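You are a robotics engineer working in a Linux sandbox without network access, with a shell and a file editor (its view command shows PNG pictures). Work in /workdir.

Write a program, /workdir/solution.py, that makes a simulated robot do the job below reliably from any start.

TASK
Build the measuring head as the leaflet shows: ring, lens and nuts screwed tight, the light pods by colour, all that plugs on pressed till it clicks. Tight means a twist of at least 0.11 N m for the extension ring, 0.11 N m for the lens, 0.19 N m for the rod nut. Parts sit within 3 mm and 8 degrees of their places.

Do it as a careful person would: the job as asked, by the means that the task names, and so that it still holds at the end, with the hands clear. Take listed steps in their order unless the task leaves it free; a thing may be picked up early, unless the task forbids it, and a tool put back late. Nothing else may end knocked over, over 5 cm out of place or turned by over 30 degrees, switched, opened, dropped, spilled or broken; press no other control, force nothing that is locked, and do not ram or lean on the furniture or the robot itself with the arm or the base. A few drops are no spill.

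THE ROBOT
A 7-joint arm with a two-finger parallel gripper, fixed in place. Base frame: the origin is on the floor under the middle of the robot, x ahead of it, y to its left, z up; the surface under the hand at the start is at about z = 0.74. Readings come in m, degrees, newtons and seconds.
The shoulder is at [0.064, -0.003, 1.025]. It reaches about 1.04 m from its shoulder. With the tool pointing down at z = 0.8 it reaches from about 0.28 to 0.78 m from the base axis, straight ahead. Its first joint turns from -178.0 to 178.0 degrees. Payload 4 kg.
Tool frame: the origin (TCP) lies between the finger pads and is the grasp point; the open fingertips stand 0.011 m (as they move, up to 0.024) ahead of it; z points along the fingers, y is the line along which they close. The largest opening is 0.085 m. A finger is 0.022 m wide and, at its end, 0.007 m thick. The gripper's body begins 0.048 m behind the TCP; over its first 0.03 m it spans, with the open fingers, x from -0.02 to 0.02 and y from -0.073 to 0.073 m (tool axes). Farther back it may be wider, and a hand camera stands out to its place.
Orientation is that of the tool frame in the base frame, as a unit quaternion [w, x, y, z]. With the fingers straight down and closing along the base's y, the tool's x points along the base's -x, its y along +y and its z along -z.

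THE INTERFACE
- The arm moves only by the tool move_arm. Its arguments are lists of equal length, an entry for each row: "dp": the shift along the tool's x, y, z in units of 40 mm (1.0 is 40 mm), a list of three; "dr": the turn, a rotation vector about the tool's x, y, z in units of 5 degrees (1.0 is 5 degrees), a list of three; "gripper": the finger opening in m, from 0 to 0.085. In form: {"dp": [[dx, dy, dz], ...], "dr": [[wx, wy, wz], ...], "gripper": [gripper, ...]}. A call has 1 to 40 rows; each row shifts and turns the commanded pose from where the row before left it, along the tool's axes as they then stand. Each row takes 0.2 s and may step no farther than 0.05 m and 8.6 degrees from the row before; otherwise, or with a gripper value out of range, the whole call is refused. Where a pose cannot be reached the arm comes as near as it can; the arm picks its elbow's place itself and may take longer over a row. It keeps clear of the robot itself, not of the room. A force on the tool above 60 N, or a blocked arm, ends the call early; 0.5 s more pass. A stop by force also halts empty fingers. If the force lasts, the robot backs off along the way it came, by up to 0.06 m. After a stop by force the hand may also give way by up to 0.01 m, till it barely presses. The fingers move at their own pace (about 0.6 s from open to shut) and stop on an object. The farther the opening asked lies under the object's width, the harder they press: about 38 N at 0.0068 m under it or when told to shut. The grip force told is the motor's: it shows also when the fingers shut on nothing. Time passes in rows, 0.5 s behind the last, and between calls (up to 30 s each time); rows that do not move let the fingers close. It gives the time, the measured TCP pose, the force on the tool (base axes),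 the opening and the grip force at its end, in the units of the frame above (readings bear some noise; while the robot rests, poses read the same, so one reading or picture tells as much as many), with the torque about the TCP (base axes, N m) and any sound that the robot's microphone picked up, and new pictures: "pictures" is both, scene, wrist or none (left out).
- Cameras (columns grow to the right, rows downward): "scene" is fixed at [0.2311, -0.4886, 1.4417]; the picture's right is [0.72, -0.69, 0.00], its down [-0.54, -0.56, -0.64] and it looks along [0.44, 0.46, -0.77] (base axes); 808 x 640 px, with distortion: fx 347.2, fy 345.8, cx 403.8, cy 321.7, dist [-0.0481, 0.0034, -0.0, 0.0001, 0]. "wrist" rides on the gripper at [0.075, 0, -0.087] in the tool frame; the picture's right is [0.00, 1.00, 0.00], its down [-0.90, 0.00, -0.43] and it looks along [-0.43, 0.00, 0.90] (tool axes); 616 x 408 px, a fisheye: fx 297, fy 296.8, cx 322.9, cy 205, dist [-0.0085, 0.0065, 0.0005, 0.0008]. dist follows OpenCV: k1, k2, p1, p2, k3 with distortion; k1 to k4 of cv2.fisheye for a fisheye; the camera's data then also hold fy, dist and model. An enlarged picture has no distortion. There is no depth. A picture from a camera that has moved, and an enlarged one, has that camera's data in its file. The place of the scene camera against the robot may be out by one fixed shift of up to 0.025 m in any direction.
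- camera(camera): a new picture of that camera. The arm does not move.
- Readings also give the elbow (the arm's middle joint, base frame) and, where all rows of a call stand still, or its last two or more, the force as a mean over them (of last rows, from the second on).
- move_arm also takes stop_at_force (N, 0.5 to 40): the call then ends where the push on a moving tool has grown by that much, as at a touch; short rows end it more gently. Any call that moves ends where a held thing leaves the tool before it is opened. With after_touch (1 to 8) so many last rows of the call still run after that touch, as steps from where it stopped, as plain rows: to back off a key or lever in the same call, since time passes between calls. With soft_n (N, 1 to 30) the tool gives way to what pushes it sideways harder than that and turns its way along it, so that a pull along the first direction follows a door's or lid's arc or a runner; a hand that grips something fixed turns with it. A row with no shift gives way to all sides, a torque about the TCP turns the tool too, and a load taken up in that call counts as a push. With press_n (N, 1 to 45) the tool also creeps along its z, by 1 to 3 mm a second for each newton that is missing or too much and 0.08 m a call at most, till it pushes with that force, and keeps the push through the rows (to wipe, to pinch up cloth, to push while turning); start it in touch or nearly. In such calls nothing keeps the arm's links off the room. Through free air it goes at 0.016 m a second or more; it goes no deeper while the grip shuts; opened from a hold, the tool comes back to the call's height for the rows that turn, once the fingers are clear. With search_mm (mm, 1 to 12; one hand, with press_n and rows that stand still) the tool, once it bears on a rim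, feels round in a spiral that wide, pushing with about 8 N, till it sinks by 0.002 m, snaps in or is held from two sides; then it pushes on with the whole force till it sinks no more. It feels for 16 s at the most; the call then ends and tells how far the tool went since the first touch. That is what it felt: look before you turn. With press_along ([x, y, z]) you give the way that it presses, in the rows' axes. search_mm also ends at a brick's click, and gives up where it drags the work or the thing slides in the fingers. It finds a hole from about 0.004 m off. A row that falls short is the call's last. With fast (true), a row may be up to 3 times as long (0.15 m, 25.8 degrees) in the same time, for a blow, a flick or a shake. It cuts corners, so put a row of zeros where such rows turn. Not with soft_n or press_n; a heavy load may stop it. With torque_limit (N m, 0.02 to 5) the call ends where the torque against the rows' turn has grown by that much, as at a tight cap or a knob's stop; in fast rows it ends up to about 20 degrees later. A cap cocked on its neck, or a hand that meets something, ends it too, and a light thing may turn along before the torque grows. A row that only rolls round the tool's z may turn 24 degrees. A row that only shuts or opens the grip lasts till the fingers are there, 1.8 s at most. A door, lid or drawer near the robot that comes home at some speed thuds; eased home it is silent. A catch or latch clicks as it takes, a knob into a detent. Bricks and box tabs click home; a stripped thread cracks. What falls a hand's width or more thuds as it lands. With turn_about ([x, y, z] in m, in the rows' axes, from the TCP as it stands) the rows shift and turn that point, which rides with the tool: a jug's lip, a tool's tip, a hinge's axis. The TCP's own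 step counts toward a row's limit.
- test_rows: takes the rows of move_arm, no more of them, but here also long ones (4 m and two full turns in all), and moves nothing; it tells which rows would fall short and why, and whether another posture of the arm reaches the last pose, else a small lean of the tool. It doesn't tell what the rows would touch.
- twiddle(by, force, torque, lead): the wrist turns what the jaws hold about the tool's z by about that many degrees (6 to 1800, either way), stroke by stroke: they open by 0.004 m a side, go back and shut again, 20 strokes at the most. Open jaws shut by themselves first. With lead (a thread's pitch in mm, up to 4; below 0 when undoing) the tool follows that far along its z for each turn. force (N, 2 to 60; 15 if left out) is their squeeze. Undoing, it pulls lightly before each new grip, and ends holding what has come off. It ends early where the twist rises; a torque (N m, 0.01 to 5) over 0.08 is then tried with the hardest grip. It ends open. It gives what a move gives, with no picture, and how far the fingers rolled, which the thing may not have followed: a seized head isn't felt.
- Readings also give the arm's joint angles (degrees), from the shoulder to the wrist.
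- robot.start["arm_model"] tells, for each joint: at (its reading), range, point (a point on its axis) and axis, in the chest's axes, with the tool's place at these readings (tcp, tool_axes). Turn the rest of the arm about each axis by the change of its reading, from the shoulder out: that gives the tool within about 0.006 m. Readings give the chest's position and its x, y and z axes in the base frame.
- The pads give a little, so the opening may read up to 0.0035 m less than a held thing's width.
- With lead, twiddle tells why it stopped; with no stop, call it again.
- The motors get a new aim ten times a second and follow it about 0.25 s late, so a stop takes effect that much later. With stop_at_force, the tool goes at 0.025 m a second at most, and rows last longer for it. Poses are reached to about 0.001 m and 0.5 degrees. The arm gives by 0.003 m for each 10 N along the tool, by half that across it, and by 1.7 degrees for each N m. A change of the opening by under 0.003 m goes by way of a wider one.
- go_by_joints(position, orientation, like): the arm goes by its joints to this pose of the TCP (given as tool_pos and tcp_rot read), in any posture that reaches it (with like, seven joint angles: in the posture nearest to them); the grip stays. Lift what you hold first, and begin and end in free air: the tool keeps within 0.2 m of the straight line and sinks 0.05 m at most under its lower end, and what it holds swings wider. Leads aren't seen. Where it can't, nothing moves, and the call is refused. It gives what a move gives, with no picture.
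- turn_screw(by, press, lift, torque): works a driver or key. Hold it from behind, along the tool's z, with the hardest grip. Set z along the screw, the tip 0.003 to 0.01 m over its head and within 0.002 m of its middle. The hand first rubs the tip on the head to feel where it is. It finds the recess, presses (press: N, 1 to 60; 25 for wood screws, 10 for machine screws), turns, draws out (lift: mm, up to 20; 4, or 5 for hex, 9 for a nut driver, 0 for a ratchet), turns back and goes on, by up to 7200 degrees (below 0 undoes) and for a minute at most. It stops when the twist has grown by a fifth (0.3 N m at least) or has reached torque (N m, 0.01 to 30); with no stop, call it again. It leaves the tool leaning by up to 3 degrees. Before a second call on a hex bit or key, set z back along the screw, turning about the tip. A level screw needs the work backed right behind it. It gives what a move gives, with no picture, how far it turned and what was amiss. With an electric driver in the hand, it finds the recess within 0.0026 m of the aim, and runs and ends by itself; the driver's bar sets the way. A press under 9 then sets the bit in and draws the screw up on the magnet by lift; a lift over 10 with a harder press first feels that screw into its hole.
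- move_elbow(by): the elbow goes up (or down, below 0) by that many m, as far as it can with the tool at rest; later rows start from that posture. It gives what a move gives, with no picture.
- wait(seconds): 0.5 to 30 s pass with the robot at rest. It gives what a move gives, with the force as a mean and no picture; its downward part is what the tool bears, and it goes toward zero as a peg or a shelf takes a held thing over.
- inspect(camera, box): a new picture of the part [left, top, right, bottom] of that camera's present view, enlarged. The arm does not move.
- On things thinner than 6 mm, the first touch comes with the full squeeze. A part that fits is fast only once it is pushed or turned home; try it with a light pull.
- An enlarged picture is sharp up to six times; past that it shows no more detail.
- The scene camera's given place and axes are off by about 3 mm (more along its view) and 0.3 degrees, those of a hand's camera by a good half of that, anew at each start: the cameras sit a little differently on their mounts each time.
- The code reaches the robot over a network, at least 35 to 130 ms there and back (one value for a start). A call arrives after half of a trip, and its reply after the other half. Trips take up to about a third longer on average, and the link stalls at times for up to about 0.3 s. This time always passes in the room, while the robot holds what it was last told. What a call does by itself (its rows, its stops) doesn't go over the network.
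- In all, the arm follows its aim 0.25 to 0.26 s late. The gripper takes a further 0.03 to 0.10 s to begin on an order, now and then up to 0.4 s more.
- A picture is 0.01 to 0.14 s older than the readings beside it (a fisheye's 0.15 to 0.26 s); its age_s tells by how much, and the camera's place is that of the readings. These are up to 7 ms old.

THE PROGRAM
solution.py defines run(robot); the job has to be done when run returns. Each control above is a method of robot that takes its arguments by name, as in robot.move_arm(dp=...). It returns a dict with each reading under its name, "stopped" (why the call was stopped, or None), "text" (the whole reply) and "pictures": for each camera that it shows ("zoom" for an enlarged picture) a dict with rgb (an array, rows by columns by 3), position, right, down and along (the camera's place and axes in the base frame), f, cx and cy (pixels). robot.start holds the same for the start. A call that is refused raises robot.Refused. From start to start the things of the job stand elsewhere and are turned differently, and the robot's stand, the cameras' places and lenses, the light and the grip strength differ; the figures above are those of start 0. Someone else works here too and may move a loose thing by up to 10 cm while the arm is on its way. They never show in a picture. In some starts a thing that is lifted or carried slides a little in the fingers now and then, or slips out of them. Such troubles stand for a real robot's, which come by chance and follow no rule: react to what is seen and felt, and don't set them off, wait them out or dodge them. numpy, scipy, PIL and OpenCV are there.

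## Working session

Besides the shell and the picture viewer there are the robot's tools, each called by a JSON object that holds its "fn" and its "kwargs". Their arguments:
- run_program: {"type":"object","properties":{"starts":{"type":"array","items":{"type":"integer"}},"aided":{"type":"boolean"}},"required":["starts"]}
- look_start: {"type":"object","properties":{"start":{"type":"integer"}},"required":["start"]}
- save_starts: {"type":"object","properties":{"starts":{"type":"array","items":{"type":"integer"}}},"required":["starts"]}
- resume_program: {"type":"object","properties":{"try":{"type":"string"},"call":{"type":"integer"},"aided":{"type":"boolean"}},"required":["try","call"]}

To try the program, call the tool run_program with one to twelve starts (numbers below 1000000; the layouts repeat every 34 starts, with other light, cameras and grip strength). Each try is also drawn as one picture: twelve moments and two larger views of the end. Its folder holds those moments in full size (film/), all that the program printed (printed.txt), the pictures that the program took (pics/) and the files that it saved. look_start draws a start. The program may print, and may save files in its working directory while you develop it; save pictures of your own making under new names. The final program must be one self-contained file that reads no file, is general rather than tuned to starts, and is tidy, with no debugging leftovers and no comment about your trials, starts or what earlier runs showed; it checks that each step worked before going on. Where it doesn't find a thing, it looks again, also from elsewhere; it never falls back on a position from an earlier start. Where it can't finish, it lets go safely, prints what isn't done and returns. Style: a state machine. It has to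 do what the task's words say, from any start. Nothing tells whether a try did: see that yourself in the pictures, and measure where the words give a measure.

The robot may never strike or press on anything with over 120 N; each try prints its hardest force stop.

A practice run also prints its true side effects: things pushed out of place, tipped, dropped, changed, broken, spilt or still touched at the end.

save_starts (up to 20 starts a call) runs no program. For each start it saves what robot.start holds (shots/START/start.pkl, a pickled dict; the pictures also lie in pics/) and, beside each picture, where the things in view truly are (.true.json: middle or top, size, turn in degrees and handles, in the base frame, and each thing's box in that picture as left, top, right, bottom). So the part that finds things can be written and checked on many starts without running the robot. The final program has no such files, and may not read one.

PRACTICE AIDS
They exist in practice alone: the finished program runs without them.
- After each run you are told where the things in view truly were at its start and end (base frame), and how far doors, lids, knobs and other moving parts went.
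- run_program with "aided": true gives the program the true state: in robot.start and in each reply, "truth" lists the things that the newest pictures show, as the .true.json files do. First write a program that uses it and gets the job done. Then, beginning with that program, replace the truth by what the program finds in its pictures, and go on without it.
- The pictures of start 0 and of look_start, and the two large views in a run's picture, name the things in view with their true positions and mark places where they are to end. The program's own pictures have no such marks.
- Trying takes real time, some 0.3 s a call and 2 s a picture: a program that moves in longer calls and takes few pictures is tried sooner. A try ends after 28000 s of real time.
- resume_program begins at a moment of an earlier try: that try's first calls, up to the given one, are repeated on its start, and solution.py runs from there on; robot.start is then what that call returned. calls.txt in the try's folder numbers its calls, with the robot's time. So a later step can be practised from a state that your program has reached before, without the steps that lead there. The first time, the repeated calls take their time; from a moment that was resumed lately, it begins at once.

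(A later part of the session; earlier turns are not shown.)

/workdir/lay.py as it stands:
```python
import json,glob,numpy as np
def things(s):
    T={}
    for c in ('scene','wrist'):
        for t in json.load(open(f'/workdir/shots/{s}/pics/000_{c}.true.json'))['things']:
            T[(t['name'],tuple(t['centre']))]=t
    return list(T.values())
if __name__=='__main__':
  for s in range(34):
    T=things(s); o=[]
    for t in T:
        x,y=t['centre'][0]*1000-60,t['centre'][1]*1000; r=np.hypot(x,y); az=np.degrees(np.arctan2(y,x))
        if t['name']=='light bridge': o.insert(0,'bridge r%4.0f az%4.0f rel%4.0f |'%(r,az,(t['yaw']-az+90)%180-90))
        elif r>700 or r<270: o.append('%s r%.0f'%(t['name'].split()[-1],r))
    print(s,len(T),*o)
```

```bash
cd /workdir; cat src/a_geometry.py src/b_parts.py src/c_hand.py
```

```text
"""Builds the measuring head of the leaflet.

Lengths are in mm and angles in degrees. A pose is a 4x4 matrix. A part's own frame has its origin in the middle of
its underside, with z up. All measuring is done with the hand camera, by fitting the known shapes to enlarged pictures.
"""
from dataclasses import dataclass, field, replace
from functools import lru_cache, reduce

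import cv2
import numpy as np
from scipy.spatial.transform import Rotation

TABLE = 740.0


# ---------------------------------------------------------------- poses

def shift(x=0.0, y=0.0, z=0.0):
    pose = np.eye(4)
    pose[:3, 3] = x, y, z
    return pose


def turn(x=0.0, y=0.0, z=0.0):
    """The turn by this rotation vector."""
    pose = np.eye(4)
    pose[:3, :3] = Rotation.from_rotvec([x, y, z], degrees=True).as_matrix()
    return pose


def nudge(step):
    return shift(*step[:3]) @ turn(*step[3:])


def inverse(pose):
    return np.linalg.inv(pose)


def apply(pose, points):
    return np.asarray(points, float) @ pose[:3, :3].T + pose[:3, 3]


def rotation_vector(pose):
    return Rotation.from_matrix(pose[:3, :3]).as_rotvec(degrees=True)


def wrap(angle, period=360.0):
    return (angle + period / 2) % period - period / 2


def yaw_of(pose):
    return np.degrees(np.arctan2(pose[1, 0], pose[0, 0]))


def lean_of(pose):
    """The angle between a pose's z axis and the upward direction."""
    return np.degrees(np.arccos(np.clip(pose[2, 2], -1, 1)))


def standing(x, y, z, yaw=0.0):
    return shift(x, y, z) @ turn(z=yaw)


def gap(one, other):
    """The level distance between two poses."""
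    return float(np.hypot(*(one[:2, 3] - other[:2, 3])))


def heading(angle):
    return np.array([np.cos(np.radians(angle)), np.sin(np.radians(angle)), 0.0])


# ---------------------------------------------------------------- shapes

@dataclass(frozen=True)
class Disc:
    """An upright cylinder. One without height is a round mark on a face."""
    r: float
    z0: float
    z1: float
    colour: str = ""
    x: float = 0.0
    y: float = 0.0

    def corners(self):
        return Block(2 * self.r, 2 * self.r, self.z0, self.z1, x=self.x, y=self.y).corners()

    def edges(self, eye, count):
        """Points on the rims and on the outline as seen from the eye, and the direction of the edge at each."""
        a = (np.arange(count) + 0.5) * 2 * np.pi / count
        ring = np.stack([self.x + self.r * np.cos(a), self.y + self.r * np.sin(a), 0 * a], 1)
        along = np.stack([-np.sin(a), np.cos(a), 0 * a], 1)
        points, ways = [ring + [0, 0, self.z1]], [along]
        if self.z1 > self.z0:
            points.append(ring + [0, 0, self.z0])
            ways.append(along)
            away = np.hypot(eye[0] - self.x, eye[1] - self.y)
            rows = int(count * min(0.5, (self.z1 - self.z0) / (6 * self.r + 20)))
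            for side in (-1, 1):
                b = np.arctan2(eye[1] - self.y, eye[0] - self.x) + side * np.arccos(min(1.0, self.r / away))
                z = self.z0 + (self.z1 - self.z0) * (np.arange(rows) + 0.5) / max(rows, 1)
                points.append(np.stack([0 * z + self.x + self.r * np.cos(b), 0 * z + self.y + self.r * np.sin(b), z], 1))
                ways.append(np.tile([0.0, 0.0, 1.0], (rows, 1)))
        return np.vstack(points), np.vstack(ways)

    def span(self, start, way, inset):
        """Where the lines start + t * way enter and leave the solid."""
        p, d = start[..., :2] - [self.x, self.y], way[..., :2]
        a, b = (d * d).sum(-1) + 1e-12, (p * d).sum(-1)
        square = b * b - a * ((p * p).sum(-1) - (self.r - inset) ** 2)
        root = np.sqrt(np.maximum(square, 0))
        low, high = slab(start[..., 2], way[..., 2], self.z0 + inset, self.z1 - inset)
        return np.maximum(low, (-b - root) / a), np.where(square > 0, np.minimum(high, (root - b) / a), -np.inf)

    def distance(self, points):
        """How far the points lie outside the solid; below 0 inside."""
        return outside([np.hypot(points[..., 0] - self.x, points[..., 1] - self.y) - self.r,
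                        np.maximum(self.z0 - points[..., 2], points[..., 2] - self.z1)])

    def skin(self, pitch):
        a = np.linspace(0, 2 * np.pi, int(2 * np.pi * self.r / pitch) + 4, endpoint=False)
        return np.array([[self.x + self.r * np.cos(b), self.y + self.r * np.sin(b), z]
                         for z in np.linspace(self.z0, self.z1, int((self.z1 - self.z0) / pitch) + 2) for b in a])


@dataclass(frozen=True)
class Block:
    """A box. One without height is a rectangular mark on a face."""
    length: float
    width: float
    z0: float
    z1: float
    colour: str = ""
    x: float = 0.0
    y: float = 0.0

    def corners(self):
        return np.array([[self.x + i * self.length / 2, self.y + j * self.width / 2, z]
                         for z in (self.z1, self.z0) for i, j in ((-1, -1), (1, -1), (1, 1), (-1, 1))])

    def edges(self, eye, count):
        corners = self.corners()
        pairs = [(k, (k + 1) % 4) for k in range(4)]
        if self.z1 > self.z0:
            pairs += [(4 + k, 4 + (k + 1) % 4) for k in range(4)] + [(k, k + 4) for k in range(4)]
        points, ways = [], []
        for i, j in pairs:
            line = corners[j] - corners[i]
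            size = np.linalg.norm(line)
            rows = int(count * min(0.5, size / 80))
            points.append(corners[i] + line * (0.06 + 0.88 * (np.arange(rows)[:, None] + 0.5) / max(rows, 1)))
            ways.append(np.tile(line / size, (rows, 1)))
        return np.vstack(points), np.vstack(ways)

    def span(self, start, way, inset):
        limits = ((self.x - self.length / 2, self.x + self.length / 2),
                  (self.y - self.width / 2, self.y + self.width / 2), (self.z0, self.z1))
        spans = [slab(start[..., k], way[..., k], a + inset, b - inset) for k, (a, b) in enumerate(limits)]
        return reduce(np.maximum, [s[0] for s in spans]), reduce(np.minimum, [s[1] for s in spans])

    def distance(self, points):
        return outside([np.abs(points[..., 0] - self.x) - self.length / 2, np.abs(points[..., 1] - self.y) - self.width / 2,
                        np.maximum(self.z0 - points[..., 2], points[..., 2] - self.z1)])

    def skin(self, pitch):
        axes = [np.linspace(a, b, int((b - a) / pitch) + 2) for a, b in zip(self.corners()[4], self.corners()[2])]
        grid = np.stack(np.meshgrid(*axes, indexing="ij"), -1)
        outer = np.ones(grid.shape[:3], bool)
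        outer[1:-1, 1:-1, 1:-1] = False
        return grid[outer]


def outside(excesses):
    return np.sqrt(sum(np.maximum(e, 0) ** 2 for e in excesses)) + np.minimum(reduce(np.maximum, excesses), 0)


def slab(start, way, low, high):
    way = np.where(np.abs(way) < 1e-12, 1e-12, way)
    a, b = (low - start) / way, (high - start) / way
    return np.minimum(a, b), np.maximum(a, b)


def solids(shape):
    return [s for s in shape if s.z1 > s.z0]


@lru_cache(maxsize=500)
def bounds(shape, grow=0.0):
    """The box round a shape."""
    corners = np.vstack([solid.corners() for solid in shape])
    low, high = corners.min(0) - grow, corners.max(0) + grow
    return Block(*(high - low)[:2], low[2], high[2], "", *(high + low)[:2] / 2)


def middle_of(shape):
    return bounds(shape).corners().mean(0)


def radius_of(shape):
    box = bounds(shape)
    return max(box.length, box.width, box.z1 - box.z0) / 2


def hidden(points, eye, shape, inset=0.3):
    """Which of the points the shape hides from the eye."""
    result = np.zeros(len(points), bool)
    for solid in solids(shape):
        if solid.z1 - solid.z0 > 2 * inset:
            enter, leave = solid.span(points, eye - points, inset)
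            result |= (enter < leave) & (leave > 0) & (enter < 1)
    return result


# ---------------------------------------------------------------- the things of the job

PLATE_TOP, BRIDGE_SEAT, BRIDGE_TOP = 12.0, 82.0, 92.0
RODS = ((-82.0, 8.0), (82.0, 8.0))
LASER_PINS = ((-52.0, -46.0), (52.0, -46.0))
POD_PINS = ((-33.0, -17.0), (33.0, -17.0), (33.0, 17.0), (-33.0, 17.0))
RACK_PINS = (-69.0, -23.0, 23.0, 69.0)
POD_COLOURS = {"white": "grey", "blue": "blue", "green": "green", "red": "red"}

# The base plate is bolted to the bench. Its frame lies under the camera's header, x along the rods, y to the back.
BENCH = Block(1200, 690, 0, 0, y=107)
PLATE_SLAB = (Block(216, 112, 0, PLATE_TOP, "grey", y=-12),)
PLATE_TABS = tuple(piece for x in (-120, 120) for piece in (Block(24, 20, 0, 4, x=x, y=-12), Disc(4, 4, 7, "", x, -12)))
PLATE_FITTINGS = (Block(15.66, 15.66, PLATE_TOP, 16.9, "black"), Block(25.66, 6.7, PLATE_TOP, 16.9, "black", y=-46),
                  *(Disc(3.4, PLATE_TOP, 20, "gold", x, y) for x, y in LASER_PINS),
                  *(Disc(3.8, PLATE_TOP, 98.6, "", x, y) for x, y in RODS))
PLATE = PLATE_SLAB + PLATE_TABS + PLATE_FITTINGS
RACK_SLAB = (Block(183, 44, 0, 10, "grey"),)
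RACK = RACK_SLAB + tuple(Disc(3, 10, 19, "", x) for x in RACK_PINS)
# The leaflet's frame lies on its lower edge, with y up the sheet.
LEAFLET = (Block(430, 30, -3, 0, "grey", y=15), Block(430, 255, -3, 0, y=157.5))
LEAFLET_LEAN = turn(x=70)

UPRIGHT, ON_SIDE, ON_END, UPSIDE_DOWN = np.eye(4), turn(x=90), turn(y=90), turn(x=180)


@dataclass(frozen=True)
class Part:
    """A kind of part: how it looks, how it is held and how it is joined."""
    shape: tuple
    key: str  # the colour by which it is spotted
    body: object  # the piece that the pads close on
    floor: float  # the fingertips stay this high above its foot
    joint: str  # plug, screw or slide
    entry: float  # this high above its seat it is just free
    period: float = 0.0  # the turn after which it fits again; 0 for a round part
    count: int = 1
    twist: float = 0.0  # N m that count as tight
    lead: float = 0.0


def pod(colour):
    shape = Disc(8.85, 0, 14, colour), Disc(6.35, 15.3, 15.3, "grey"), Disc(5.6, 15.3, 15.3, "grey"), Disc(3.5, 0, 0)
    return Part(shape, colour, shape[0], 3.0, "plug", 7.0)


PARTS = {
    "camera": Part((Block(35.8, 35.8, 0, 24, "blue"), Disc(15.7, 24, 30, "grey"), Disc(13.4, 30, 30, "blue"),
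                    Block(17, 17, 0, 0)), "blue", Block(36, 36, 0, 24), 5.0, "plug", 7.0, period=90),
    "ring": Part((Disc(12.6, 0, 4, "gold"), Disc(15.7, 4, 16, "gold"), Disc(13.4, 16, 16), Disc(10, 0, 0)),
                 "gold", Disc(15.7, 4, 16), 6.5, "screw", 4.0, twist=0.11, lead=1.0),
    "lens": Part((Disc(12.6, 0, 4.5), Disc(15.9, 4.5, 30.4, "black"), Disc(12.9, 30.4, 35.4, "black"),
                  Disc(10.5, 37, 37)), "black", Disc(15.8, 4.5, 30), 11.0, "screw", 4.0, twist=0.11, lead=1.0),
    "filter": Part((Disc(15.65, 0, 11, "grey"), Disc(13.15, 11, 11, "purple"), Disc(13.15, 0, 0, "purple")),
                   "purple", Disc(15.65, 0, 11), 2.5, "plug", 6.5),
    "driver": Part((Block(43.8, 19.8, 0, 12, "green"), *(Block(1.7, 15.8, 12, 18, x=5 * k) for k in range(-3, 4)),
                    Block(27, 8, 0, 0)), "green", Block(44, 20, 0, 12), 3.0, "plug", 7.0, period=180),
    "laser": Part((Disc(6.9, 0, 16, "black"), Disc(6.9, 16, 25, "gold"), Disc(6.9, 25, 31, "black"),
                   Disc(6.9, 31, 40.5, "gold"), Disc(5.5, 42, 42, "gold"), Disc(2.4, 42, 42)),
                  "gold", Disc(7, 0, 41), 18.0, "plug", 10.0, count=2),
    "tube": Part((Disc(7.75, 0, 70, "grey"), Disc(4.9, 70, 70), Disc(4.9, 0, 0)),
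                 "grey", Disc(8, 0, 70), 46.0, "slide", 88.0, count=2),
    "bridge": Part((Block(191.8, 57.6, 0, 10, "black"), Disc(19, 10, 10), Disc(19, 0, 0),
                    *(Disc(4.65, z, z, "", x, y) for x, y in RODS for z in (0, 10)),
                    *(Block(40, 8, 10, 10, "gold", x, -23) for x in (-72, 72)),
                    *(Disc(r, 10, 10, "", x, y) for r in (11.6, 6.8) for x, y in POD_PINS),
                    *(Disc(2.9, 10, 16, "", x, y) for x, y in POD_PINS)),
                   "black", Block(192, 58, 0, 10), 1.8, "slide", 18.0, period=360),
    "nut": Part((Disc(12.75, 0, 14.5, "red"), Disc(4.35, 14.5, 14.5), Disc(4.35, 0, 0)),
                "red", Disc(12.75, 0, 14.5), 3.5, "screw", 8.0, count=2, twist=0.19, lead=1.15),
    **{name + " pod": pod(colour) for name, colour in POD_COLOURS.items()},
}

# The steps of the leaflet up to the pods, whose seats are read off the bridge: part and seat in the plate's frame.
STEPS = (("camera", shift(z=PLATE_TOP)), ("ring", shift(z=38)), ("lens", shift(z=50)), ("filter", shift(z=81)),
         ("driver", shift(0, -46, PLATE_TOP)), *(("laser", shift(x, y, PLATE_TOP)) for x, y in LASER_PINS),
         *(("tube", shift(x, y, PLATE_TOP)) for x, y in RODS), ("bridge", shift(z=BRIDGE_SEAT)),
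         *(("nut", shift(x, y, BRIDGE_TOP)) for x, y in RODS))


@dataclass(eq=False)
class Thing:
    kind: str
    pose: np.ndarray
    score: float = 1.0

    @property
    def part(self):
        return PARTS[self.kind]

    @property
    def middle(self):
        return apply(self.pose, middle_of(self.part.shape))


def resting(shape, rest, yaw, point):
    """The pose in which a shape, laid as rest says, has its middle over a point and its underside on its level."""
    pose = turn(z=yaw) @ rest
    middle, corners = apply(pose, middle_of(shape)), apply(pose, bounds(shape).corners())
    return shift(point[0] - middle[0], point[1] - middle[1], point[2] - corners[:, 2].min()) @ pose


def rests_of(part):
    """The ways in which a part can rest, each with the turn after which it looks the same."""
    rests = [(UPRIGHT, part.period), (UPSIDE_DOWN, part.period)]
    if part.period < 360:
        rests.append((ON_SIDE, 360))
    if part.period == 180:
        rests.append((ON_END, 360))
    return rests


# ---------------------------------------------------------------- the hand and its reach

WIDEST = 85.0
DOWN = turn(x=180)
MOUNT = shift(75, 0, -88) @ turn(y=-25.5) @ turn(z=90)
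SHOULDER = np.array([60.0, 0.0, 1025.0])


def fingertip(opening):
    """How far the fingertips stand ahead of the TCP."""
    return np.sqrt(57.5 ** 2 - (opening / 2 - 5.5) ** 2) - 33


def hand_shape(opening):
    """Boxes that enclose the hand, in the tool frame."""
    tip, inner = fingertip(opening), opening / 2
    elbow = 66 + max(0.0, inner - 20) / 2
    finger = ((22, inner, inner + 8, tip - 38, tip), (15, inner, inner + 15, tip - 42, tip - 5),
              (30, inner + 2, inner + 35, tip - 60, tip - 38), (36, 0, inner + 18, -85, tip - 50),
              (28, inner + 15, (inner + 35 + elbow) / 2, -70, tip - 50), (28, 20, elbow, -97, tip - 72))
    shape = [Block(depth, far - near, z0, z1, y=side * (near + far) / 2)
             for depth, near, far, z0, z1 in finger for side in (-1, 1)]
    return shape + [Block(40, 86, -100, -51), Block(78, 78, -310, -100), Block(24, 36, -123, -84, x=-44),
                    Block(70, 36, -128, -84, x=68), Block(50, 92, -172, -133, x=57)]
```

```bash
cd /workdir; cat src/d_vision.py src/e_search.py
```

```text
# ---------------------------------------------------------------- pictures and edge fitting

def camera_pose(picture):
    pose = shift(*np.asarray(picture["position"]) * 1000)
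    pose[:3, :3] = Rotation.from_matrix(np.stack([picture[k] for k in ("right", "down", "along")], 1)).as_matrix()
    return pose


class View:
    """An undistorted picture of the hand camera, with the camera's pose and what is known to block its sight."""
    COARSE = 3

    def __init__(self, picture, camera, opening, mount_error):
        self.rgb, self.f = picture["rgb"], picture["f"]
        self.middle = np.array([picture["cx"], picture["cy"]])
        self.given = camera
        self.pose = camera @ nudge(mount_error)
        self.tool = camera @ inverse(MOUNT)
        self.tone = np.sqrt(self.rgb.astype(np.float32) + 10)
        self.smooth = cv2.GaussianBlur(self.tone, (0, 0), 1.1)
        self.cover = np.full([size // self.COARSE + 1 for size in self.rgb.shape[:2]], np.inf)
        self.blind(hand_shape(opening)[:13], self.tool, 0.3)
        self.known_slopes = {}

    @property
    def eye(self):
        return self.pose[:3, 3]

    def project(self, points, pose=None):
        pose = self.pose if pose is None else pose
        seen = (points - pose[:3, 3]) @ pose[:3, :3]
        return self.middle + self.f * seen[..., :2] / np.maximum(seen[..., 2:], 1.0)

    def rays(self, pixels):
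        flat = (np.asarray(pixels, float) - self.middle) / self.f
        return np.concatenate([flat, np.ones(flat.shape[:-1] + (1,))], -1) @ self.pose[:3, :3].T

    def on_level(self, pixels, z):
        """Where the rays of these pixels meet the level z."""
        rays = self.rays(pixels)
        return self.eye + rays * (z - self.eye[2]) / np.minimum(rays[..., 2:], -1e-3)

    def depth(self, points):
        return (points - self.eye) @ self.pose[:3, 2]

    def inside(self, pixels, margin=3):
        return ((pixels >= margin) & (pixels <= np.array(self.rgb.shape[1::-1]) - 1 - margin)).all(-1)

    def cast(self, shape, pose, pixels, grow=0.0):
        """For each pixel the depth at which it meets the shape, and the number of the piece met (else -1)."""
        back = inverse(pose)
        eye, ways = apply(back, self.eye), self.rays(pixels) @ back[:3, :3].T
        depth, piece = np.full(ways.shape[:-1], np.inf), np.full(ways.shape[:-1], -1)
        for number, solid in enumerate(shape):
            enter, leave = solid.span(eye, ways, -grow - 0.01 * (number + 1))
            nearer = (enter < leave) & (enter > 0) & (enter < depth)
            depth[nearer], piece[nearer] = enter[nearer], number
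        return depth, piece

    def window(self, shape, pose, grow=0.0):
        """The corners of the picture's part that the shape takes up."""
        pixels = self.project(apply(pose, bounds(tuple(shape), grow).corners()))
        return pixels.min(0), pixels.max(0)

    def blind(self, shape, pose, grow=0.5):
        """Notes that the shape hides what is behind it."""
        for solid in solids(shape):
            low, high = (np.clip(corner / self.COARSE + k, 0, self.cover.shape[::-1]).astype(int)
                         for corner, k in zip(self.window([solid], pose, grow), (0, 2)))
            if (high > low).all():
                pixels = np.stack(np.meshgrid(*map(np.arange, low, high)), -1) * self.COARSE
                part = self.cover[low[1]:high[1], low[0]:high[0]]
                np.minimum(part, self.cast([solid], pose, pixels, grow)[0], out=part)

    def shows(self, points):
        """Which points lie in the picture with nothing known in front of them."""
        pixels = self.project(points)
        return self.inside(pixels) & (self.depth(points) < lookup(self.cover, pixels / self.COARSE))

    def scale(self, point):
        """Pixels per mm at a point."""
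        return self.f / max(20.0, self.depth(point))

    def slopes(self, blur):
        """The products of the colour gradients (uu, uv, vv), scaled so that a step gives about its height."""
        blur = 2 ** (round(2 * np.log2(max(blur, 1.0))) / 2)
        if blur not in self.known_slopes:
            smooth = cv2.GaussianBlur(self.tone, (0, 0), blur)
            du, dv = (cv2.Sobel(smooth, cv2.CV_32F, k, 1 - k, scale=np.hypot(blur, 1.2) / 3.2) for k in (1, 0))
            self.known_slopes[blur] = np.stack([(du * du).sum(2), (du * dv).sum(2), (dv * dv).sum(2)], 2)
        return self.known_slopes[blur]


def visible_edges(shape, pose, view, count=40):
    """Points on the edges that the view shows, and their directions, in the shape's frame."""
    eye = apply(inverse(pose), view.eye)
    points, ways = (np.vstack(found) for found in zip(*(s.edges(eye, count) for s in shape)))
    keep = ~hidden(points, eye, shape) & view.shows(apply(pose, points))
    return points[keep], ways[keep]


def normals(view, points, ways):
    along = view.project(points + 0.1 * ways) - view.project(points)
    return along[..., ::-1] * [1, -1] / (np.linalg.norm(along, axis=-1, keepdims=True) + 1e-9)


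def lookup(image, pixels):
    u, v = (np.clip(np.rint(pixels[..., k]), 0, image.shape[1 - k] - 1).astype(int) for k in (0, 1))
    return image[v, u]


def place(poses, points):
    """The points under each of many poses."""
    return points @ poses[:, :3, :3].transpose(0, 2, 1) + poses[:, None, :3, 3]


def edge_scores(view, slopes, poses, points, ways):
    """For each pose, from 0 to 1: how well the picture has edges along those of the shape."""
    world = place(poses, points)
    across = normals(view, world, ways @ poses[:, :3, :3].transpose(0, 2, 1))
    g = lookup(slopes, view.project(world))
    square = g[..., 0] * across[..., 0] ** 2 + 2 * g[..., 1] * across.prod(-1) + g[..., 2] * across[..., 1] ** 2
    strength = np.sqrt(np.maximum(square, 0))
    straight = square / (g[..., 0] + g[..., 2] + 1e-3)
    return (straight ** 2 * strength / (strength + 1.5)).mean(1)


def steps_within(ranges, pitches):
    """A grid of small moves (three shifts, three turns), as poses."""
    axes = [np.linspace(-r, r, 2 * int(np.ceil(r / p)) + 1) if r else [0.0] for r, p in zip(ranges, pitches)]
    grid = np.stack(np.meshgrid(*axes, indexing="ij"), -1).reshape(-1, 6)
    poses = np.tile(np.eye(4), (len(grid), 1, 1))
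    poses[:, :3, 3] = grid[:, :3]
    poses[:, :3, :3] = Rotation.from_rotvec(grid[:, 3:], degrees=True).as_matrix()
    return poses


def align(shape, pose, views, ranges, axes=None, pitch=0.5):
    """The pose within these ranges at which the shape's edges meet those of the pictures best.

    The moves are taken along the axes of the pose `axes` and about its origin."""
    axes = pose if axes is None else axes
    swing = np.degrees(pitch / max(radius_of(shape), 15)) * 1.5
    poses = axes @ steps_within(ranges, [pitch] * 3 + [swing] * 3) @ inverse(axes) @ pose
    total = np.zeros(len(poses))
    for view in views:
        points, ways = visible_edges(shape, pose, view, 20)
        if len(points):
            slopes = view.slopes(0.5 * pitch * view.scale(pose[:3, 3]))
            total += len(points) * np.concatenate([edge_scores(view, slopes, poses[k:k + 2000], points, ways)
                                                   for k in range(0, len(poses), 2000)])
    return poses[np.argmax(total)]


def nearest_edges(view, pixels, across, reach):
    """How far along each normal the clearest edge lies, and how much it counts."""
    steps = np.arange(-reach - 1, reach + 1.01, 0.5)
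    grid = (pixels[:, None] + steps[:, None] * across[:, None]).astype(np.float32)
    profile = cv2.remap(view.smooth, grid[..., 0], grid[..., 1], cv2.INTER_LINEAR, borderMode=cv2.BORDER_REPLICATE)
    strength = np.linalg.norm(profile[:, 2:] - profile[:, :-2], axis=2)
    before, here, after = strength[:, :-2], strength[:, 1:-1], strength[:, 2:]
    merit = np.where((here >= before) & (here >= after), here, 0) * np.exp(-(steps[2:-2] / reach) ** 2)
    rows, best = np.arange(len(pixels)), merit.argmax(1)
    a, b, c = before[rows, best], here[rows, best], after[rows, best]
    offset = steps[2:-2][best] + np.clip(0.25 * (a - c) / np.minimum(a - 2 * b + c, -1e-6), -0.5, 0.5)
    return offset, np.where(merit[rows, best] > 0, np.clip((b - 0.08) / 0.5, 0, 1), 0)


def fit(shape, pose, views, spread, axes=None, mount_error=None):
    """Refines a pose by the edges in the views. Gives the pose and the share of the edges that were found.

    spread holds how far each of the six moves (along `axes`) is expected to go. With mount_error, that
    array is refined as well, and the views are corrected by it."""
    axes = pose if axes is None else axes
    held = inverse(axes) @ pose
    spread = np.concatenate([spread, [0] * 6 if mount_error is None else [2, 2, 2, 0.3, 0.3, 0.3]]).astype(float)
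    free = np.flatnonzero(spread)
    state = np.concatenate([np.zeros(6), np.zeros(6) if mount_error is None else mount_error])

    def seen(state, view, points):
        camera = view.pose if mount_error is None else view.given @ nudge(state[6:])
        return view.project(apply(axes @ nudge(state[:6]) @ held, points), camera)

    share = 0.0
    for reach_mm in (0.9, 0.7, 0.5, 0.4, 0.3, 0.3):
        slopes, offsets, weights, widths = [], [], [], []
        for view in views:
            points, ways = visible_edges(shape, pose, view)
            if not len(points):
                continue
            pixels = seen(state, view, points)
            across = normals(view, apply(pose, points), ways @ pose[:3, :3].T)
            reach = max(2.0, round(2 * reach_mm * view.scale(pose[:3, 3])) / 2)
            offset, weight = nearest_edges(view, pixels, across, reach)
            slopes.append(np.stack([((seen(state + 1e-3 * np.eye(12)[k], view, points) - pixels) * across).sum(1) / 1e-3
                                    for k in free], 1))
            offsets.append(offset)
            weights.append(weight)
            widths.append(np.full(len(points), 0.4 * reach))
        if not slopes:
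            return pose, 0.0
        slope, offset, weight, width = map(np.concatenate, (slopes, offsets, weights, widths))
        prior, step = np.diag(spread[free] ** -2.0), np.zeros(len(free))
        for _ in range(6):
            trust = weight / (1 + ((offset - slope @ step) / width) ** 2) / width ** 2 / 10
            step = np.linalg.solve(slope.T @ (slope * trust[:, None]) + prior,
                                   slope.T @ (trust * offset) - prior @ state[free])
        state[free] += step
        pose = axes @ nudge(state[:6]) @ held
        share = float(np.mean((weight > 0.1) & (np.abs(offset - slope @ step) < 1.5 * width)))
        if mount_error is not None:
            mount_error[:] = state[6:]
            for view in views:
                view.pose = view.given @ nudge(mount_error)
    return pose, share


# ---------------------------------------------------------------- finding things by their colours

COLOURS = ("table", "grey", "black", "red", "gold", "green", "blue", "purple")
HUES = {"red": (8, 28), "gold": (68, 30), "green": (132, 32), "blue": (-120, 34), "purple": (-55, 28)}
GREY_TINT = np.array([-0.06, -0.095], np.float32)


def ramp(value, low, high):
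    return np.clip((value - low) / (high - low), 0, 1)


def tint_and_light(view):
    """The logarithms of red over green and green over blue, and of the brightness."""
    level = cv2.GaussianBlur(view.rgb.astype(np.float32), (0, 0), 0.8) + 8
    return np.log(level[..., :2] / level[..., 1:]), np.log(level.mean(2))


def table_tint(views):
    """The commonest warm tint within the arm's reach."""
    samples = []
    for view in views:
        pixels = np.stack(np.meshgrid(*(np.arange(4, size, 6) for size in view.rgb.shape[1::-1])), -1).reshape(-1, 2)
        points = view.on_level(pixels, TABLE)
        away = np.hypot(*(points - SHOULDER)[:, :2].T)
        samples.append(lookup(tint_and_light(view)[0], pixels)[(away > 380) & (away < 800) & view.shows(points)])
    samples = np.vstack(samples)
    counts, *edges = np.histogram2d(*samples.T, bins=80, range=[[-0.3, 0.5]] * 2)
    counts = cv2.GaussianBlur(counts, (0, 0), 1.2)
    peaks = np.argwhere((counts == cv2.dilate(counts, np.ones((5, 5)))) & (counts > 0.15 * counts.max()))
    tint = max(edges[0][peaks] + 0.005, key=sum)
    return np.median(samples[np.linalg.norm(samples - tint, axis=1) < 0.03], 0)


def colour_maps(view, table):
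    """For each pixel and each of the COLOURS, from 0 to 1: how well it suits."""
    tint, light = tint_and_light(view)
    plain = ramp(np.linalg.norm(tint - table, axis=2), 0.065, 0.035)
    light -= np.percentile(light[plain > 0.5], 60) if plain.mean() > 0.05 else np.median(light)
    tint -= table + GREY_TINT
    depth, hue = np.linalg.norm(tint, axis=2), np.degrees(np.arctan2(tint[..., 1], tint[..., 0]))
    maps = {name: ramp(np.abs(wrap(hue - middle)), half + 6, half - 6) * ramp(depth, 0.14, 0.24) * (1 - plain)
            for name, (middle, half) in HUES.items()}
    maps["gold"] *= ramp(depth, 0.18, 0.28)
    maps["table"] = plain * ramp(light, -1.2, -0.7)
    maps["black"] = ramp(light, -0.4, -0.8) * ramp(depth, 0.65, 0.45)
    maps["grey"] = (1 - plain) * ramp(depth, 0.24, 0.14) * ramp(light, -1.0, -0.6)
    return np.stack([maps[name] for name in COLOURS], 2).astype(np.float32)


@dataclass
class Sketch:
    """Pixels on a shape and round it, with the colour that each should have or, round it, should not have."""
    pixels: np.ndarray
    colours: np.ndarray
    round_it: np.ndarray
    depths: np.ndarray
    pitch: float


def sketch(shape, pose, view):
    coloured = tuple(solid for solid in shape if solid.colour)
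    centre = apply(pose, middle_of(coloured))
    pitch = np.clip(bounds(coloured).length / 22, 1.3, 5.0) * view.scale(centre)
    low, high = view.window(coloured, pose)
    if (high - low).max() > 200 * pitch:
        return None
    pixels = np.stack(np.meshgrid(*(np.arange(a - 3 * pitch, b + 3 * pitch, pitch) for a, b in zip(low, high))), -1)
    depths, piece = view.cast(shape, pose, pixels)
    numbers = np.array([COLOURS.index(solid.colour) + 1 if solid.colour else 0 for solid in shape] + [0], np.uint8)
    colours = numbers[piece]
    beside = np.where(cv2.dilate(colours, np.ones((3, 3))) > 0, cv2.dilate(colours, np.ones((3, 3))),
                      cv2.dilate(colours, np.ones((5, 5))))
    round_it = (piece < 0) & (beside > 1)
    colours = np.where(round_it, beside, colours)
    keep = colours > 0
    depths = np.where(round_it, view.depth(centre), depths)
    return Sketch(pixels[keep], colours[keep].astype(int) - 1, round_it[keep], depths[keep], pitch)


def colour_scores(view, maps, drawn, moves):
    """For each move of a sketch in the picture, from 0 to 1: how well the colours agree."""
    pixels = drawn.pixels + moves[:, None]
    seen = view.inside(pixels) & (drawn.depths < lookup(view.cover, pixels / view.COARSE))
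    u, v = (np.clip(np.rint(pixels[..., k]), 0, maps.shape[1 - k] - 1).astype(int) for k in (0, 1))
    agrees = np.abs(drawn.round_it - maps[v, u, drawn.colours])
    groups = np.where(drawn.round_it, -1, drawn.colours)
    members = (groups[:, None] == np.unique(groups)).astype(np.float32)
    counts = seen @ members
    shares = ((agrees * seen) @ members + 0.5) / (counts + 1.5)
    weights = np.sqrt(members.sum(0)) * np.where(np.unique(groups) < 0, 1.5, 1.0)
    return np.exp(np.log(shares) @ weights / weights.sum()) * ramp(seen[:, ~drawn.round_it].mean(1), 0.3, 0.7)


def best_by_colour(shape, pose, view, maps, reach):
    """Slides a pose on its level by up to about reach, to where the colours agree best. Gives score and pose."""
    drawn = sketch(shape, pose, view)
    if drawn is None or drawn.round_it.all():
        return 0.0, pose
    centre = apply(pose, middle_of(tuple(solid for solid in shape if solid.colour)))
    grid = np.stack(np.meshgrid(*[np.arange(-2, 3)] * 2), -1).reshape(-1, 2)
    move, step, score = np.zeros(2), reach * view.scale(centre) / 2.5, 0.0
    while step > 0.3 * drawn.pitch:
        moves = move + step * grid
        scores = colour_scores(view, maps, drawn, moves)
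        move, score, step = moves[scores.argmax()], float(scores.max()), step / 3
        if score < 0.25:
            break
    return score, shift(*view.on_level(view.project(centre) + move, centre[2]) - centre) @ pose


def edge_score(shape, pose, view):
    points, ways = visible_edges(shape, pose, view, 24)
    if len(points) < 10:
        return 0.0
    return float(edge_scores(view, view.slopes(0.3 * view.scale(pose[:3, 3])), pose[None], points, ways)[0])


def spots(view, image, size, least):
    """The pixels where a colour map, smoothed over so many mm, has a peak."""
    sigma = size * view.scale(view.on_level(np.array(image.shape[::-1]) / 2, TABLE)) / 3
    shrink = max(1, int(sigma / 2))
    small = cv2.resize(image, None, fx=1 / shrink, fy=1 / shrink, interpolation=cv2.INTER_AREA)
    small = cv2.GaussianBlur(small, (0, 0), sigma / shrink)
    span = 2 * int(1.5 * sigma / shrink) + 1
    rows, columns = np.nonzero((small == cv2.dilate(small, np.ones((span, span)))) & (small > least))
    found = []
    for k in np.argsort(-small[rows, columns]):
        pixel = (np.array([columns[k], rows[k]]) + 0.5) * shrink
        if all(np.linalg.norm(pixel - other) > 2 * sigma for other in found):
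            found.append(pixel)
    return found


def snap(shape, pose, view, reach, swing):
    """Moves a pose on its level onto the edges of a picture."""
    for pitch in (reach / 3, reach / 9):
        axes = shift(*apply(pose, middle_of(shape)))
        pose = align(shape, pose, [view], [reach, reach, 0, 0, 0, swing], axes, max(pitch, 0.4))
        reach, swing = reach / 3, swing / 3
    return pose


def find_slab(slab_shape, view, maps, admits):
    """The poses at which a grey slab may lie on the table."""
    box, found = bounds(slab_shape), []
    for pixel in spots(view, maps[..., COLOURS.index("grey")], box.width, 0.4):
        point = view.on_level(pixel, TABLE + box.z1)
        if admits(point):
            trials = [best_by_colour(slab_shape, resting(slab_shape, UPRIGHT, yaw, [*point[:2], TABLE]), view, maps, 40)
                      for yaw in range(0, 180, 10)]
            score, pose = max(trials, key=lambda trial: trial[0])
            if score > 0.6:
                found.append((score, pose))
    return found


def find_plate(view, maps):
    """The best pose for the base plate, with its score."""
    found = [(0.0, None)]
    for score, pose in find_slab(PLATE_SLAB, view, maps, lambda point: np.linalg.norm(point - SHOULDER) < 900):
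        middle = shift(*middle_of(PLATE_SLAB))
        for yaw in (0, 180):
            trial = snap(PLATE, pose @ middle @ turn(z=yaw) @ inverse(middle), view, 8, 7)
            found.append((score * edge_score(PLATE_FITTINGS[:4], trial, view), trial))
    return max(found, key=lambda trial: trial[0])


def find_rack(view, maps, admits):
    """The best pose for the tubes' rack, with its score."""
    found = [(0.0, None)]
    for score, pose in find_slab(RACK_SLAB, view, maps, admits):
        pose = snap(RACK_SLAB, snap(RACK_SLAB, pose, view, 12, 7), view, 3, 2)
        found.append((score * edge_score(RACK_SLAB, pose, view), pose))
    return max(found, key=lambda trial: trial[0])


def find_leaflet(view, maps, plate):
    """The best pose for the leaflet behind the plate, with its score."""
    trials = [best_by_colour(LEAFLET, plate @ standing(x, y, 0, yaw) @ LEAFLET_LEAN, view, maps, 70)
              for x in (-120, 0, 120) for y in (130, 230) for yaw in range(-20, 21, 4)]
    score, pose = max(trials, key=lambda trial: trial[0])
    axes = shift(*pose[:3, 3]) @ turn(z=yaw_of(pose))
    for ranges, pitch in (([24, 12, 0, 0, 0, 4], 4), ([4, 4, 0, 0, 0, 1], 1.5)):
        pose = align(LEAFLET, pose, [view], ranges, axes, pitch)
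    return score, pose


def guesses(kind, point, level, view, maps, rests):
    """For each way of resting, the best pose by colour of a part near a point."""
    part = PARTS[kind]
    size = radius_of(part.shape)
    for rest, period in rests:
        stride = 10 if size > 50 else 15 if period < 360 else 22.5
        trials = [best_by_colour(part.shape, resting(part.shape, rest, yaw, [*point[:2], level]), view, maps, 0.8 * size + 4)
                  for yaw in np.arange(0, period or 1, stride)]
        score, pose = max(trials, key=lambda trial: trial[0])
        if score > 0.5:
            pose = snap(part.shape, pose, view, 2.5 + size / 20, 0.7 * stride if period else 0)
            score = best_by_colour(part.shape, pose, view, maps, 2)[0]
            yield Thing(kind, pose, score * edge_score(part.shape, pose, view))


def overlap(thing, other):
    """Whether two things would take up the same room."""
    for one, two in ((thing, other), (other, thing)):
        inner = middle_of(one.part.shape) + 0.4 * (bounds(one.part.shape).corners() - middle_of(one.part.shape))
        points = apply(inverse(two.pose) @ one.pose, np.vstack([inner, inner.mean(0)]))
        if min(solid.distance(points).min() for solid in solids(two.part.shape)) < 1.0:
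            return True
    return False
```

```bash
cd /workdir; cat src/f_arm.py xm.py dev.py devlog.py mk.sh
```

```text
# ---------------------------------------------------------------- moving the arm

def azimuth(point):
    return np.degrees(np.arctan2(point[1] - SHOULDER[1], point[0] - SHOULDER[0]))


def tool_pose(point, yaw, tilt=(0.0, 0.0, 0.0)):
    """The tool pointing down with its x axis at this yaw, then tilted by a level rotation vector."""
    return shift(*point) @ turn(*tilt) @ turn(z=yaw) @ DOWN


def yaw_and_tilt(tool):
    axis = np.cross([0, 0, -1], tool[:3, 2])
    tilt = axis / (np.linalg.norm(axis) + 1e-12) * (180 - lean_of(tool))
    return yaw_of(turn(*-tilt) @ tool), tilt


def between(start, end, share):
    pose = start @ turn(*share * rotation_vector(inverse(start) @ end))
    pose[:3, 3] = start[:3, 3] + share * (end[:3, 3] - start[:3, 3])
    return pose


class Arm:
    """Moves to poses in the base frame, and takes pictures of given places."""

    def __init__(self, robot):
        self.robot = robot
        self.lens = robot.start["pictures"].get("wrist") or robot.camera(camera="wrist")["pictures"]["wrist"]
        self.mount_error = np.zeros(6)
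        self.camera_offsets = []
        self.grip = 1000 * min(robot.start["width"], 0.085)
        self.note(robot.start)

    def note(self, reply, aim=None):
        """Takes in a reply. Without an aim that was reached, the commanded pose is taken from the readings."""
        self.reply = reply
        w, x, y, z = reply["tcp_rot"]
        self.pose = shift(*np.asarray(reply["tool_pos"]) * 1000)
        self.pose[:3, :3] = Rotation.from_quat([x, y, z, w]).as_matrix()
        self.width = 1000 * reply["width"]
        self.force = np.asarray(reply["contact_force"], float)
        self.aim = self.pose if aim is None else aim
        return reply

    def rows(self, waypoints, step, swing):
        poses = [self.aim]
        for goal in waypoints:
            start = poses[-1]
            count = int(np.ceil(max(np.linalg.norm(goal[:3, 3] - start[:3, 3]) / step,
                                    np.linalg.norm(rotation_vector(inverse(start) @ goal)) / swing, 1e-9)))
            poses += [between(start, goal, (k + 1) / count) for k in range(count)]
        return poses

    def move(self, *waypoints, step=45.0, swing=8.4, rest=0, **options):
        """Goes through the waypoints on straight lines. Tells why it was stopped, or None."""
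        poses = self.rows(waypoints, step, swing)
        poses += [poses[-1]] * rest
        for first in range(0, len(poses) - 1, 40):
            chunk = poses[first:first + 41]
            moves = [inverse(a) @ b for a, b in zip(chunk, chunk[1:])]
            reply = self.robot.move_arm(dp=[np.round(m[:3, 3] / 40, 7).tolist() for m in moves],
                                        dr=[np.round(rotation_vector(m) / 5, 7).tolist() for m in moves],
                                        gripper=[float(self.grip) / 1000] * len(moves), **options)
            free = not reply["stopped"] and "press_n" not in options and "soft_n" not in options
            self.note(reply, chunk[-1] if free else None)
            if reply["stopped"]:
                return reply["stopped"]
        return None

    def settle(self, goal, within=0.6, tries=3):
        """Goes to a pose in free air and corrects what the readings show to be left."""
        for attempt in range(tries):
            stopped = self.move(goal, rest=2)
            if stopped:
                return stopped
            left = inverse(goal) @ self.pose
            if np.linalg.norm(left[:3, 3]) < within and np.linalg.norm(rotation_vector(left)) < 0.7:
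                break
            self.aim = between(self.aim, self.pose, 0.8 / (attempt + 1))
        return None

    def set_grip(self, opening, rest=1):
        self.grip = float(np.clip(opening, 0, WIDEST))
        return self.move(rest=rest)

    def arc(self, goal):
        """Waypoints round the shoulder to a pose, with the wrist turning the way that its stop leaves open."""
        ends = []
        for pose in (self.aim, goal):
            yaw, tilt = yaw_and_tilt(pose)
            angle = azimuth(pose[:3, 3])
            ends.append(np.array([angle, np.hypot(*(pose[:2, 3] - SHOULDER[:2])), pose[2, 3], wrap(yaw - angle),
                                  *apply(turn(z=-angle), tilt)]))
        change = ends[1] - ends[0]
        count = int(np.ceil(max(np.linalg.norm(goal[:3, 3] - self.aim[:3, 3]) / 40,
                                (abs(change[0] + change[3]) + np.linalg.norm(change[4:])) / 8, 1)))
        path = [ends[0] + change * (k + 1) / count for k in range(count)]
        return [tool_pose(SHOULDER * [1, 1, 0] + r * heading(a) + [0, 0, z], a + roll, apply(turn(z=a), tilt))
                for a, r, z, roll, *tilt in path]

    def unfold(self, goal):
        """Goes to a pose by the joints, into the posture with the elbow up."""
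        angle = azimuth(goal[:3, 3])
        x, y, z, w = Rotation.from_matrix(goal[:3, :3]).as_quat()
        like = [angle, 25, 0, 80, 0, 70, wrap(yaw_and_tilt(goal)[0] - angle)]
        self.note(self.robot.go_by_joints(position=(goal[:3, 3] / 1000).tolist(),
                                          orientation=[float(v) for v in (w, x, y, z)],
                                          like=[float(v) for v in like]))

    def look(self, point, size):
        """An enlarged picture that takes in about this many mm round a point."""
        seen = apply(inverse(self.pose @ MOUNT), point)
        aside = np.hypot(*seen[:2]) + 1e-9
        angle = np.arctan2(aside, seen[2])
        bent = angle * np.polyval([*self.lens["dist"][::-1], 1.0], angle ** 2)
        middle = np.array([self.lens["cx"], self.lens["cy"]]) + self.lens["f"] * bent * seen[:2] / aside
        half = max(45.0, self.lens["f"] * np.arctan2(size / 2, np.linalg.norm(seen)))
        limit = np.array(self.lens["rgb"].shape[1::-1])
        middle = np.clip(middle, 10, limit - 10)
        box = [*np.maximum(middle - half, 0), *np.minimum(middle + half, limit)]
        picture = self.robot.inspect(camera="wrist", box=[int(v) for v in box])["pictures"]["zoom"]
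        camera = camera_pose(picture)
        self.camera_offsets.append((camera @ inverse(MOUNT) - self.pose)[:3, 3])
        return View(picture, shift(*-np.median(self.camera_offsets, 0)) @ camera, self.width, self.mount_error)
MOUNT2=np.array([-0.88,-0.3,1.77,-0.07,-0.15,0.12])
NAMES={'camera':'camera','extension ring':'ring','lens':'lens','filter':'filter','line laser':'laser','light driver':'driver','spacer tube':'tube','rod nut':'nut','light pod':'pod','light bridge':'bridge'}
def truth(arm,kind):
    r=arm.robot.camera(camera='scene')
    return [standing(1000*t['centre'][0],1000*t['centre'][1],1000*t['foot_top_z'][0],t['yaw']) for t in r['truth'] if NAMES.get(t['name'])==kind]
def tlog(arm,kind):
    r=arm.robot.camera(camera='scene')
    log('  truth',[(t['centre'],t['yaw'],t['tilt'],t['foot_top_z']) for t in r['truth'] if NAMES.get(t['name'])==kind])
def fine(arm,goal,tol=0.45,tries=6):
    cmd=goal.copy()
    for k in range(tries):
        arm.move(cmd,rest=2)
        e=(arm.pose-goal)[:3,3]

        if np.hypot(*e[:2])<tol and abs(e[2])<1: break
        cmd=shift(*-0.7*e)@cmd
def travel(arm,goal,z=950):
    a=arm.aim.copy(); a[2,3]=max(z,a[2,3]) ; arm.move(a)
    b=goal.copy(); b[2,3]=max(z,goal[2,3])
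    arm.move(*arm.arc(b),goal,rest=3)
def locate(arm,shape,guess,yaw,box=False,size=90,h=90):
    c=guess[:3,3]
    travel(arm,tool_pose(c+[0,0,h],yaw))
    v=arm.look(c+[0,0,10],size)
    p=align(shape,guess,[v],[3,3,0,0,0,4 if box else 0])
    p,share=fit(shape,p,[v],[1,1,0,0,0,1 if box else 0])
    log('locate',guess[:3,3],p[:3,3],yaw_of(p),share)
    return p
def pick(arm,kind,yaw,width,tipz,k=0,box=False,squeeze=8,guess=None):
    g=truth(arm,kind)[k] if guess is None else guess
    if box: yaw=yaw_of(g)+box*round((yaw-yaw_of(g))/box)
    arm.grip=min(85,width+18)
    p=locate(arm,SHAPES[kind],g,yaw,box)
    if box: yaw=yaw_of(p)+box*round((yaw-yaw_of(p))/box)
    goal=tool_pose(p[:3,3]+[0,0,tipz+fingertip(width)],yaw)
    arm.move(shift(z=6)@goal); state(arm,'near')
    fine(arm,goal,0.7); state(arm,'at')
    arm.set_grip(width-squeeze); arm.move(rest=2); state(arm,'shut')
    held=inverse(arm.pose)@p
    log('held0',held[:3,3],rotation_vector(held@DOWN))
    held[1,3]=0
    inhand(arm,kind,held,box)
    arm.move(shift(z=80)@goal,rest=3); state(arm,'lifted')
    inhand(arm,kind,held,box)
    return held
def inhand(arm,kind,held,box):
    p=arm.pose@held
    v=arm.look(apply(p,[0,0,10]),70)
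    p=v.tool@held
    q,share=fit(SHAPES[kind],p,[v],[1,1,0,0,0,1 if box else 0])
    h=inverse(v.tool)@q
    log('  inhand',h[:3,3],rotation_vector(inverse(held)@h),share)
    return h
def plate_pose(arm):
    p=standing(489.53,-198.1,740,-90)
    travel(arm,tool_pose(p[:3,3]+[0,0,190],0))
    vs=[arm.look(p[:3,3]+[0,0,15],s) for s in (260,130)]
    p,share=fit(PLATE_FITTINGS,p,vs,[1,1,0,0,0,1]); log('plate',p[:3,3],yaw_of(p),share)
    return p

PLATE2=standing(489.53,-198.07,740,-90)
def begin(robot):
    arm=Arm(robot); arm.mount_error[:]=MOUNT2; arm.camera_offsets+=[np.array([-0.1,0.85,0])]
    return arm
def seat_tool(seat,held,yaw):
    t=tool_pose([0,0,0],yaw); t[:3,3]=seat[:3,3]-apply(t,held[:3,3]); return t
def plug(arm,kind,held,seat,yaw,lift,forces=(5,15,25),box=False):
    best=seat_tool(seat,held,yaw) if not box else min((seat@turn(z=a)@inverse(held) for a in range(0,360,box)),key=lambda t:abs(wrap(yaw_of(t)-yaw)))
    travel(arm,shift(z=lift+8)@best)
    h=inhand(arm,kind,held,box)
    best=best@held@inverse(h)
    fine(arm,shift(z=lift)@best)
    for f in forces:
        arm.move(rest=4,press_n=f); state(arm,'press%d over seat %.1f'%(f,arm.pose[2,3]-best[2,3]))
    return best
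def leave(arm,kind,width):
    arm.set_grip(width+10); arm.move(shift(z=70)@arm.pose,rest=3); tlog(arm,kind)
def screw(arm,kind,torque):
    for k in range(3):
        arm.note(arm.robot.twiddle(by=1800,force=15,torque=torque,lead=1.0)); state(arm,'twiddle'); tlog(arm,kind)
        if arm.reply['stopped']: break
import glob, json, pickle, sys, time
exec(''.join(open(f).read() for f in sorted(glob.glob('/workdir/src/[a-z]_*.py'))))
from geo import load
np.set_printoptions(suppress=True,precision=2,linewidth=170)
def overlay(view,things,gamma=0.7,count=30):
    im=(255*(view.rgb[...,::-1]/255.)**gamma).astype(np.uint8).copy()
    for shape,pose in things:
        P,_=visible_edges(shape,pose,view,count)
        for p in view.project(apply(pose,P)): cv2.circle(im,(int(p[0]*16),int(p[1]*16)),18,(255,0,255),-1,cv2.LINE_AA,4)
    return im
def grid(ims,cols,out,scale=1.0):
    ims=[cv2.resize(i,None,fx=scale,fy=scale,interpolation=cv2.INTER_AREA) for i in ims]; ims+=[ims[0]*0]*(-len(ims)%cols)
    cv2.imwrite(out,np.vstack([np.hstack(ims[k:k+cols]) for k in range(0,len(ims),cols)]))
from lay import things as lay_things
NAMES={'camera':'camera','extension ring':'ring','lens':'lens','filter':'filter','line laser':'laser','light driver':'driver','spacer tube':'tube','rod nut':'nut','light pod':'pod','light bridge':'bridge'}
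def view_of(f,opening=85,me=np.zeros(6)):
    p=load(f); return View(p,camera_pose(p),opening,me)
def views_of(d): return [view_of(f) for f in sorted(glob.glob(d+'/pics/*zoom.png'))]
def truth_of(s):
    return [(NAMES[t['name']],standing(1000*t['centre'][0],1000*t['centre'][1],1000*t['foot_top_z'][0],t['yaw']),t['tilt']) for t in lay_things(s%34)]
SURV=[34,35,39,42,45,48,51,55,58,63,65]

np.set_printoptions(suppress=True,precision=2,linewidth=200)
_L=open('log.txt','w')
def log(*a): print(*a,file=_L,flush=True)
def state(arm,tag=''):
    r=arm.reply; extra={k:v for k,v in r.items() if k not in ('text','time','tool_pos','tcp_rot','contact_force','wrist_torque','width','gripper_force','joint angles','elbow','chest position','chest axes','truth','pictures','arm_model',"joints allow a turn about the tool's z of") and v is not None}
    log(tag,'t',r['time'],arm.pose[:3,3],'lean %.1f'%(180-lean_of(arm.pose)),'F',arm.force,'T',r['wrist_torque'],'w %.1f'%arm.width,r['gripper_force'],extra or '')
cat src/[a-f]_*.py devlog.py "$@" > solution.py
```

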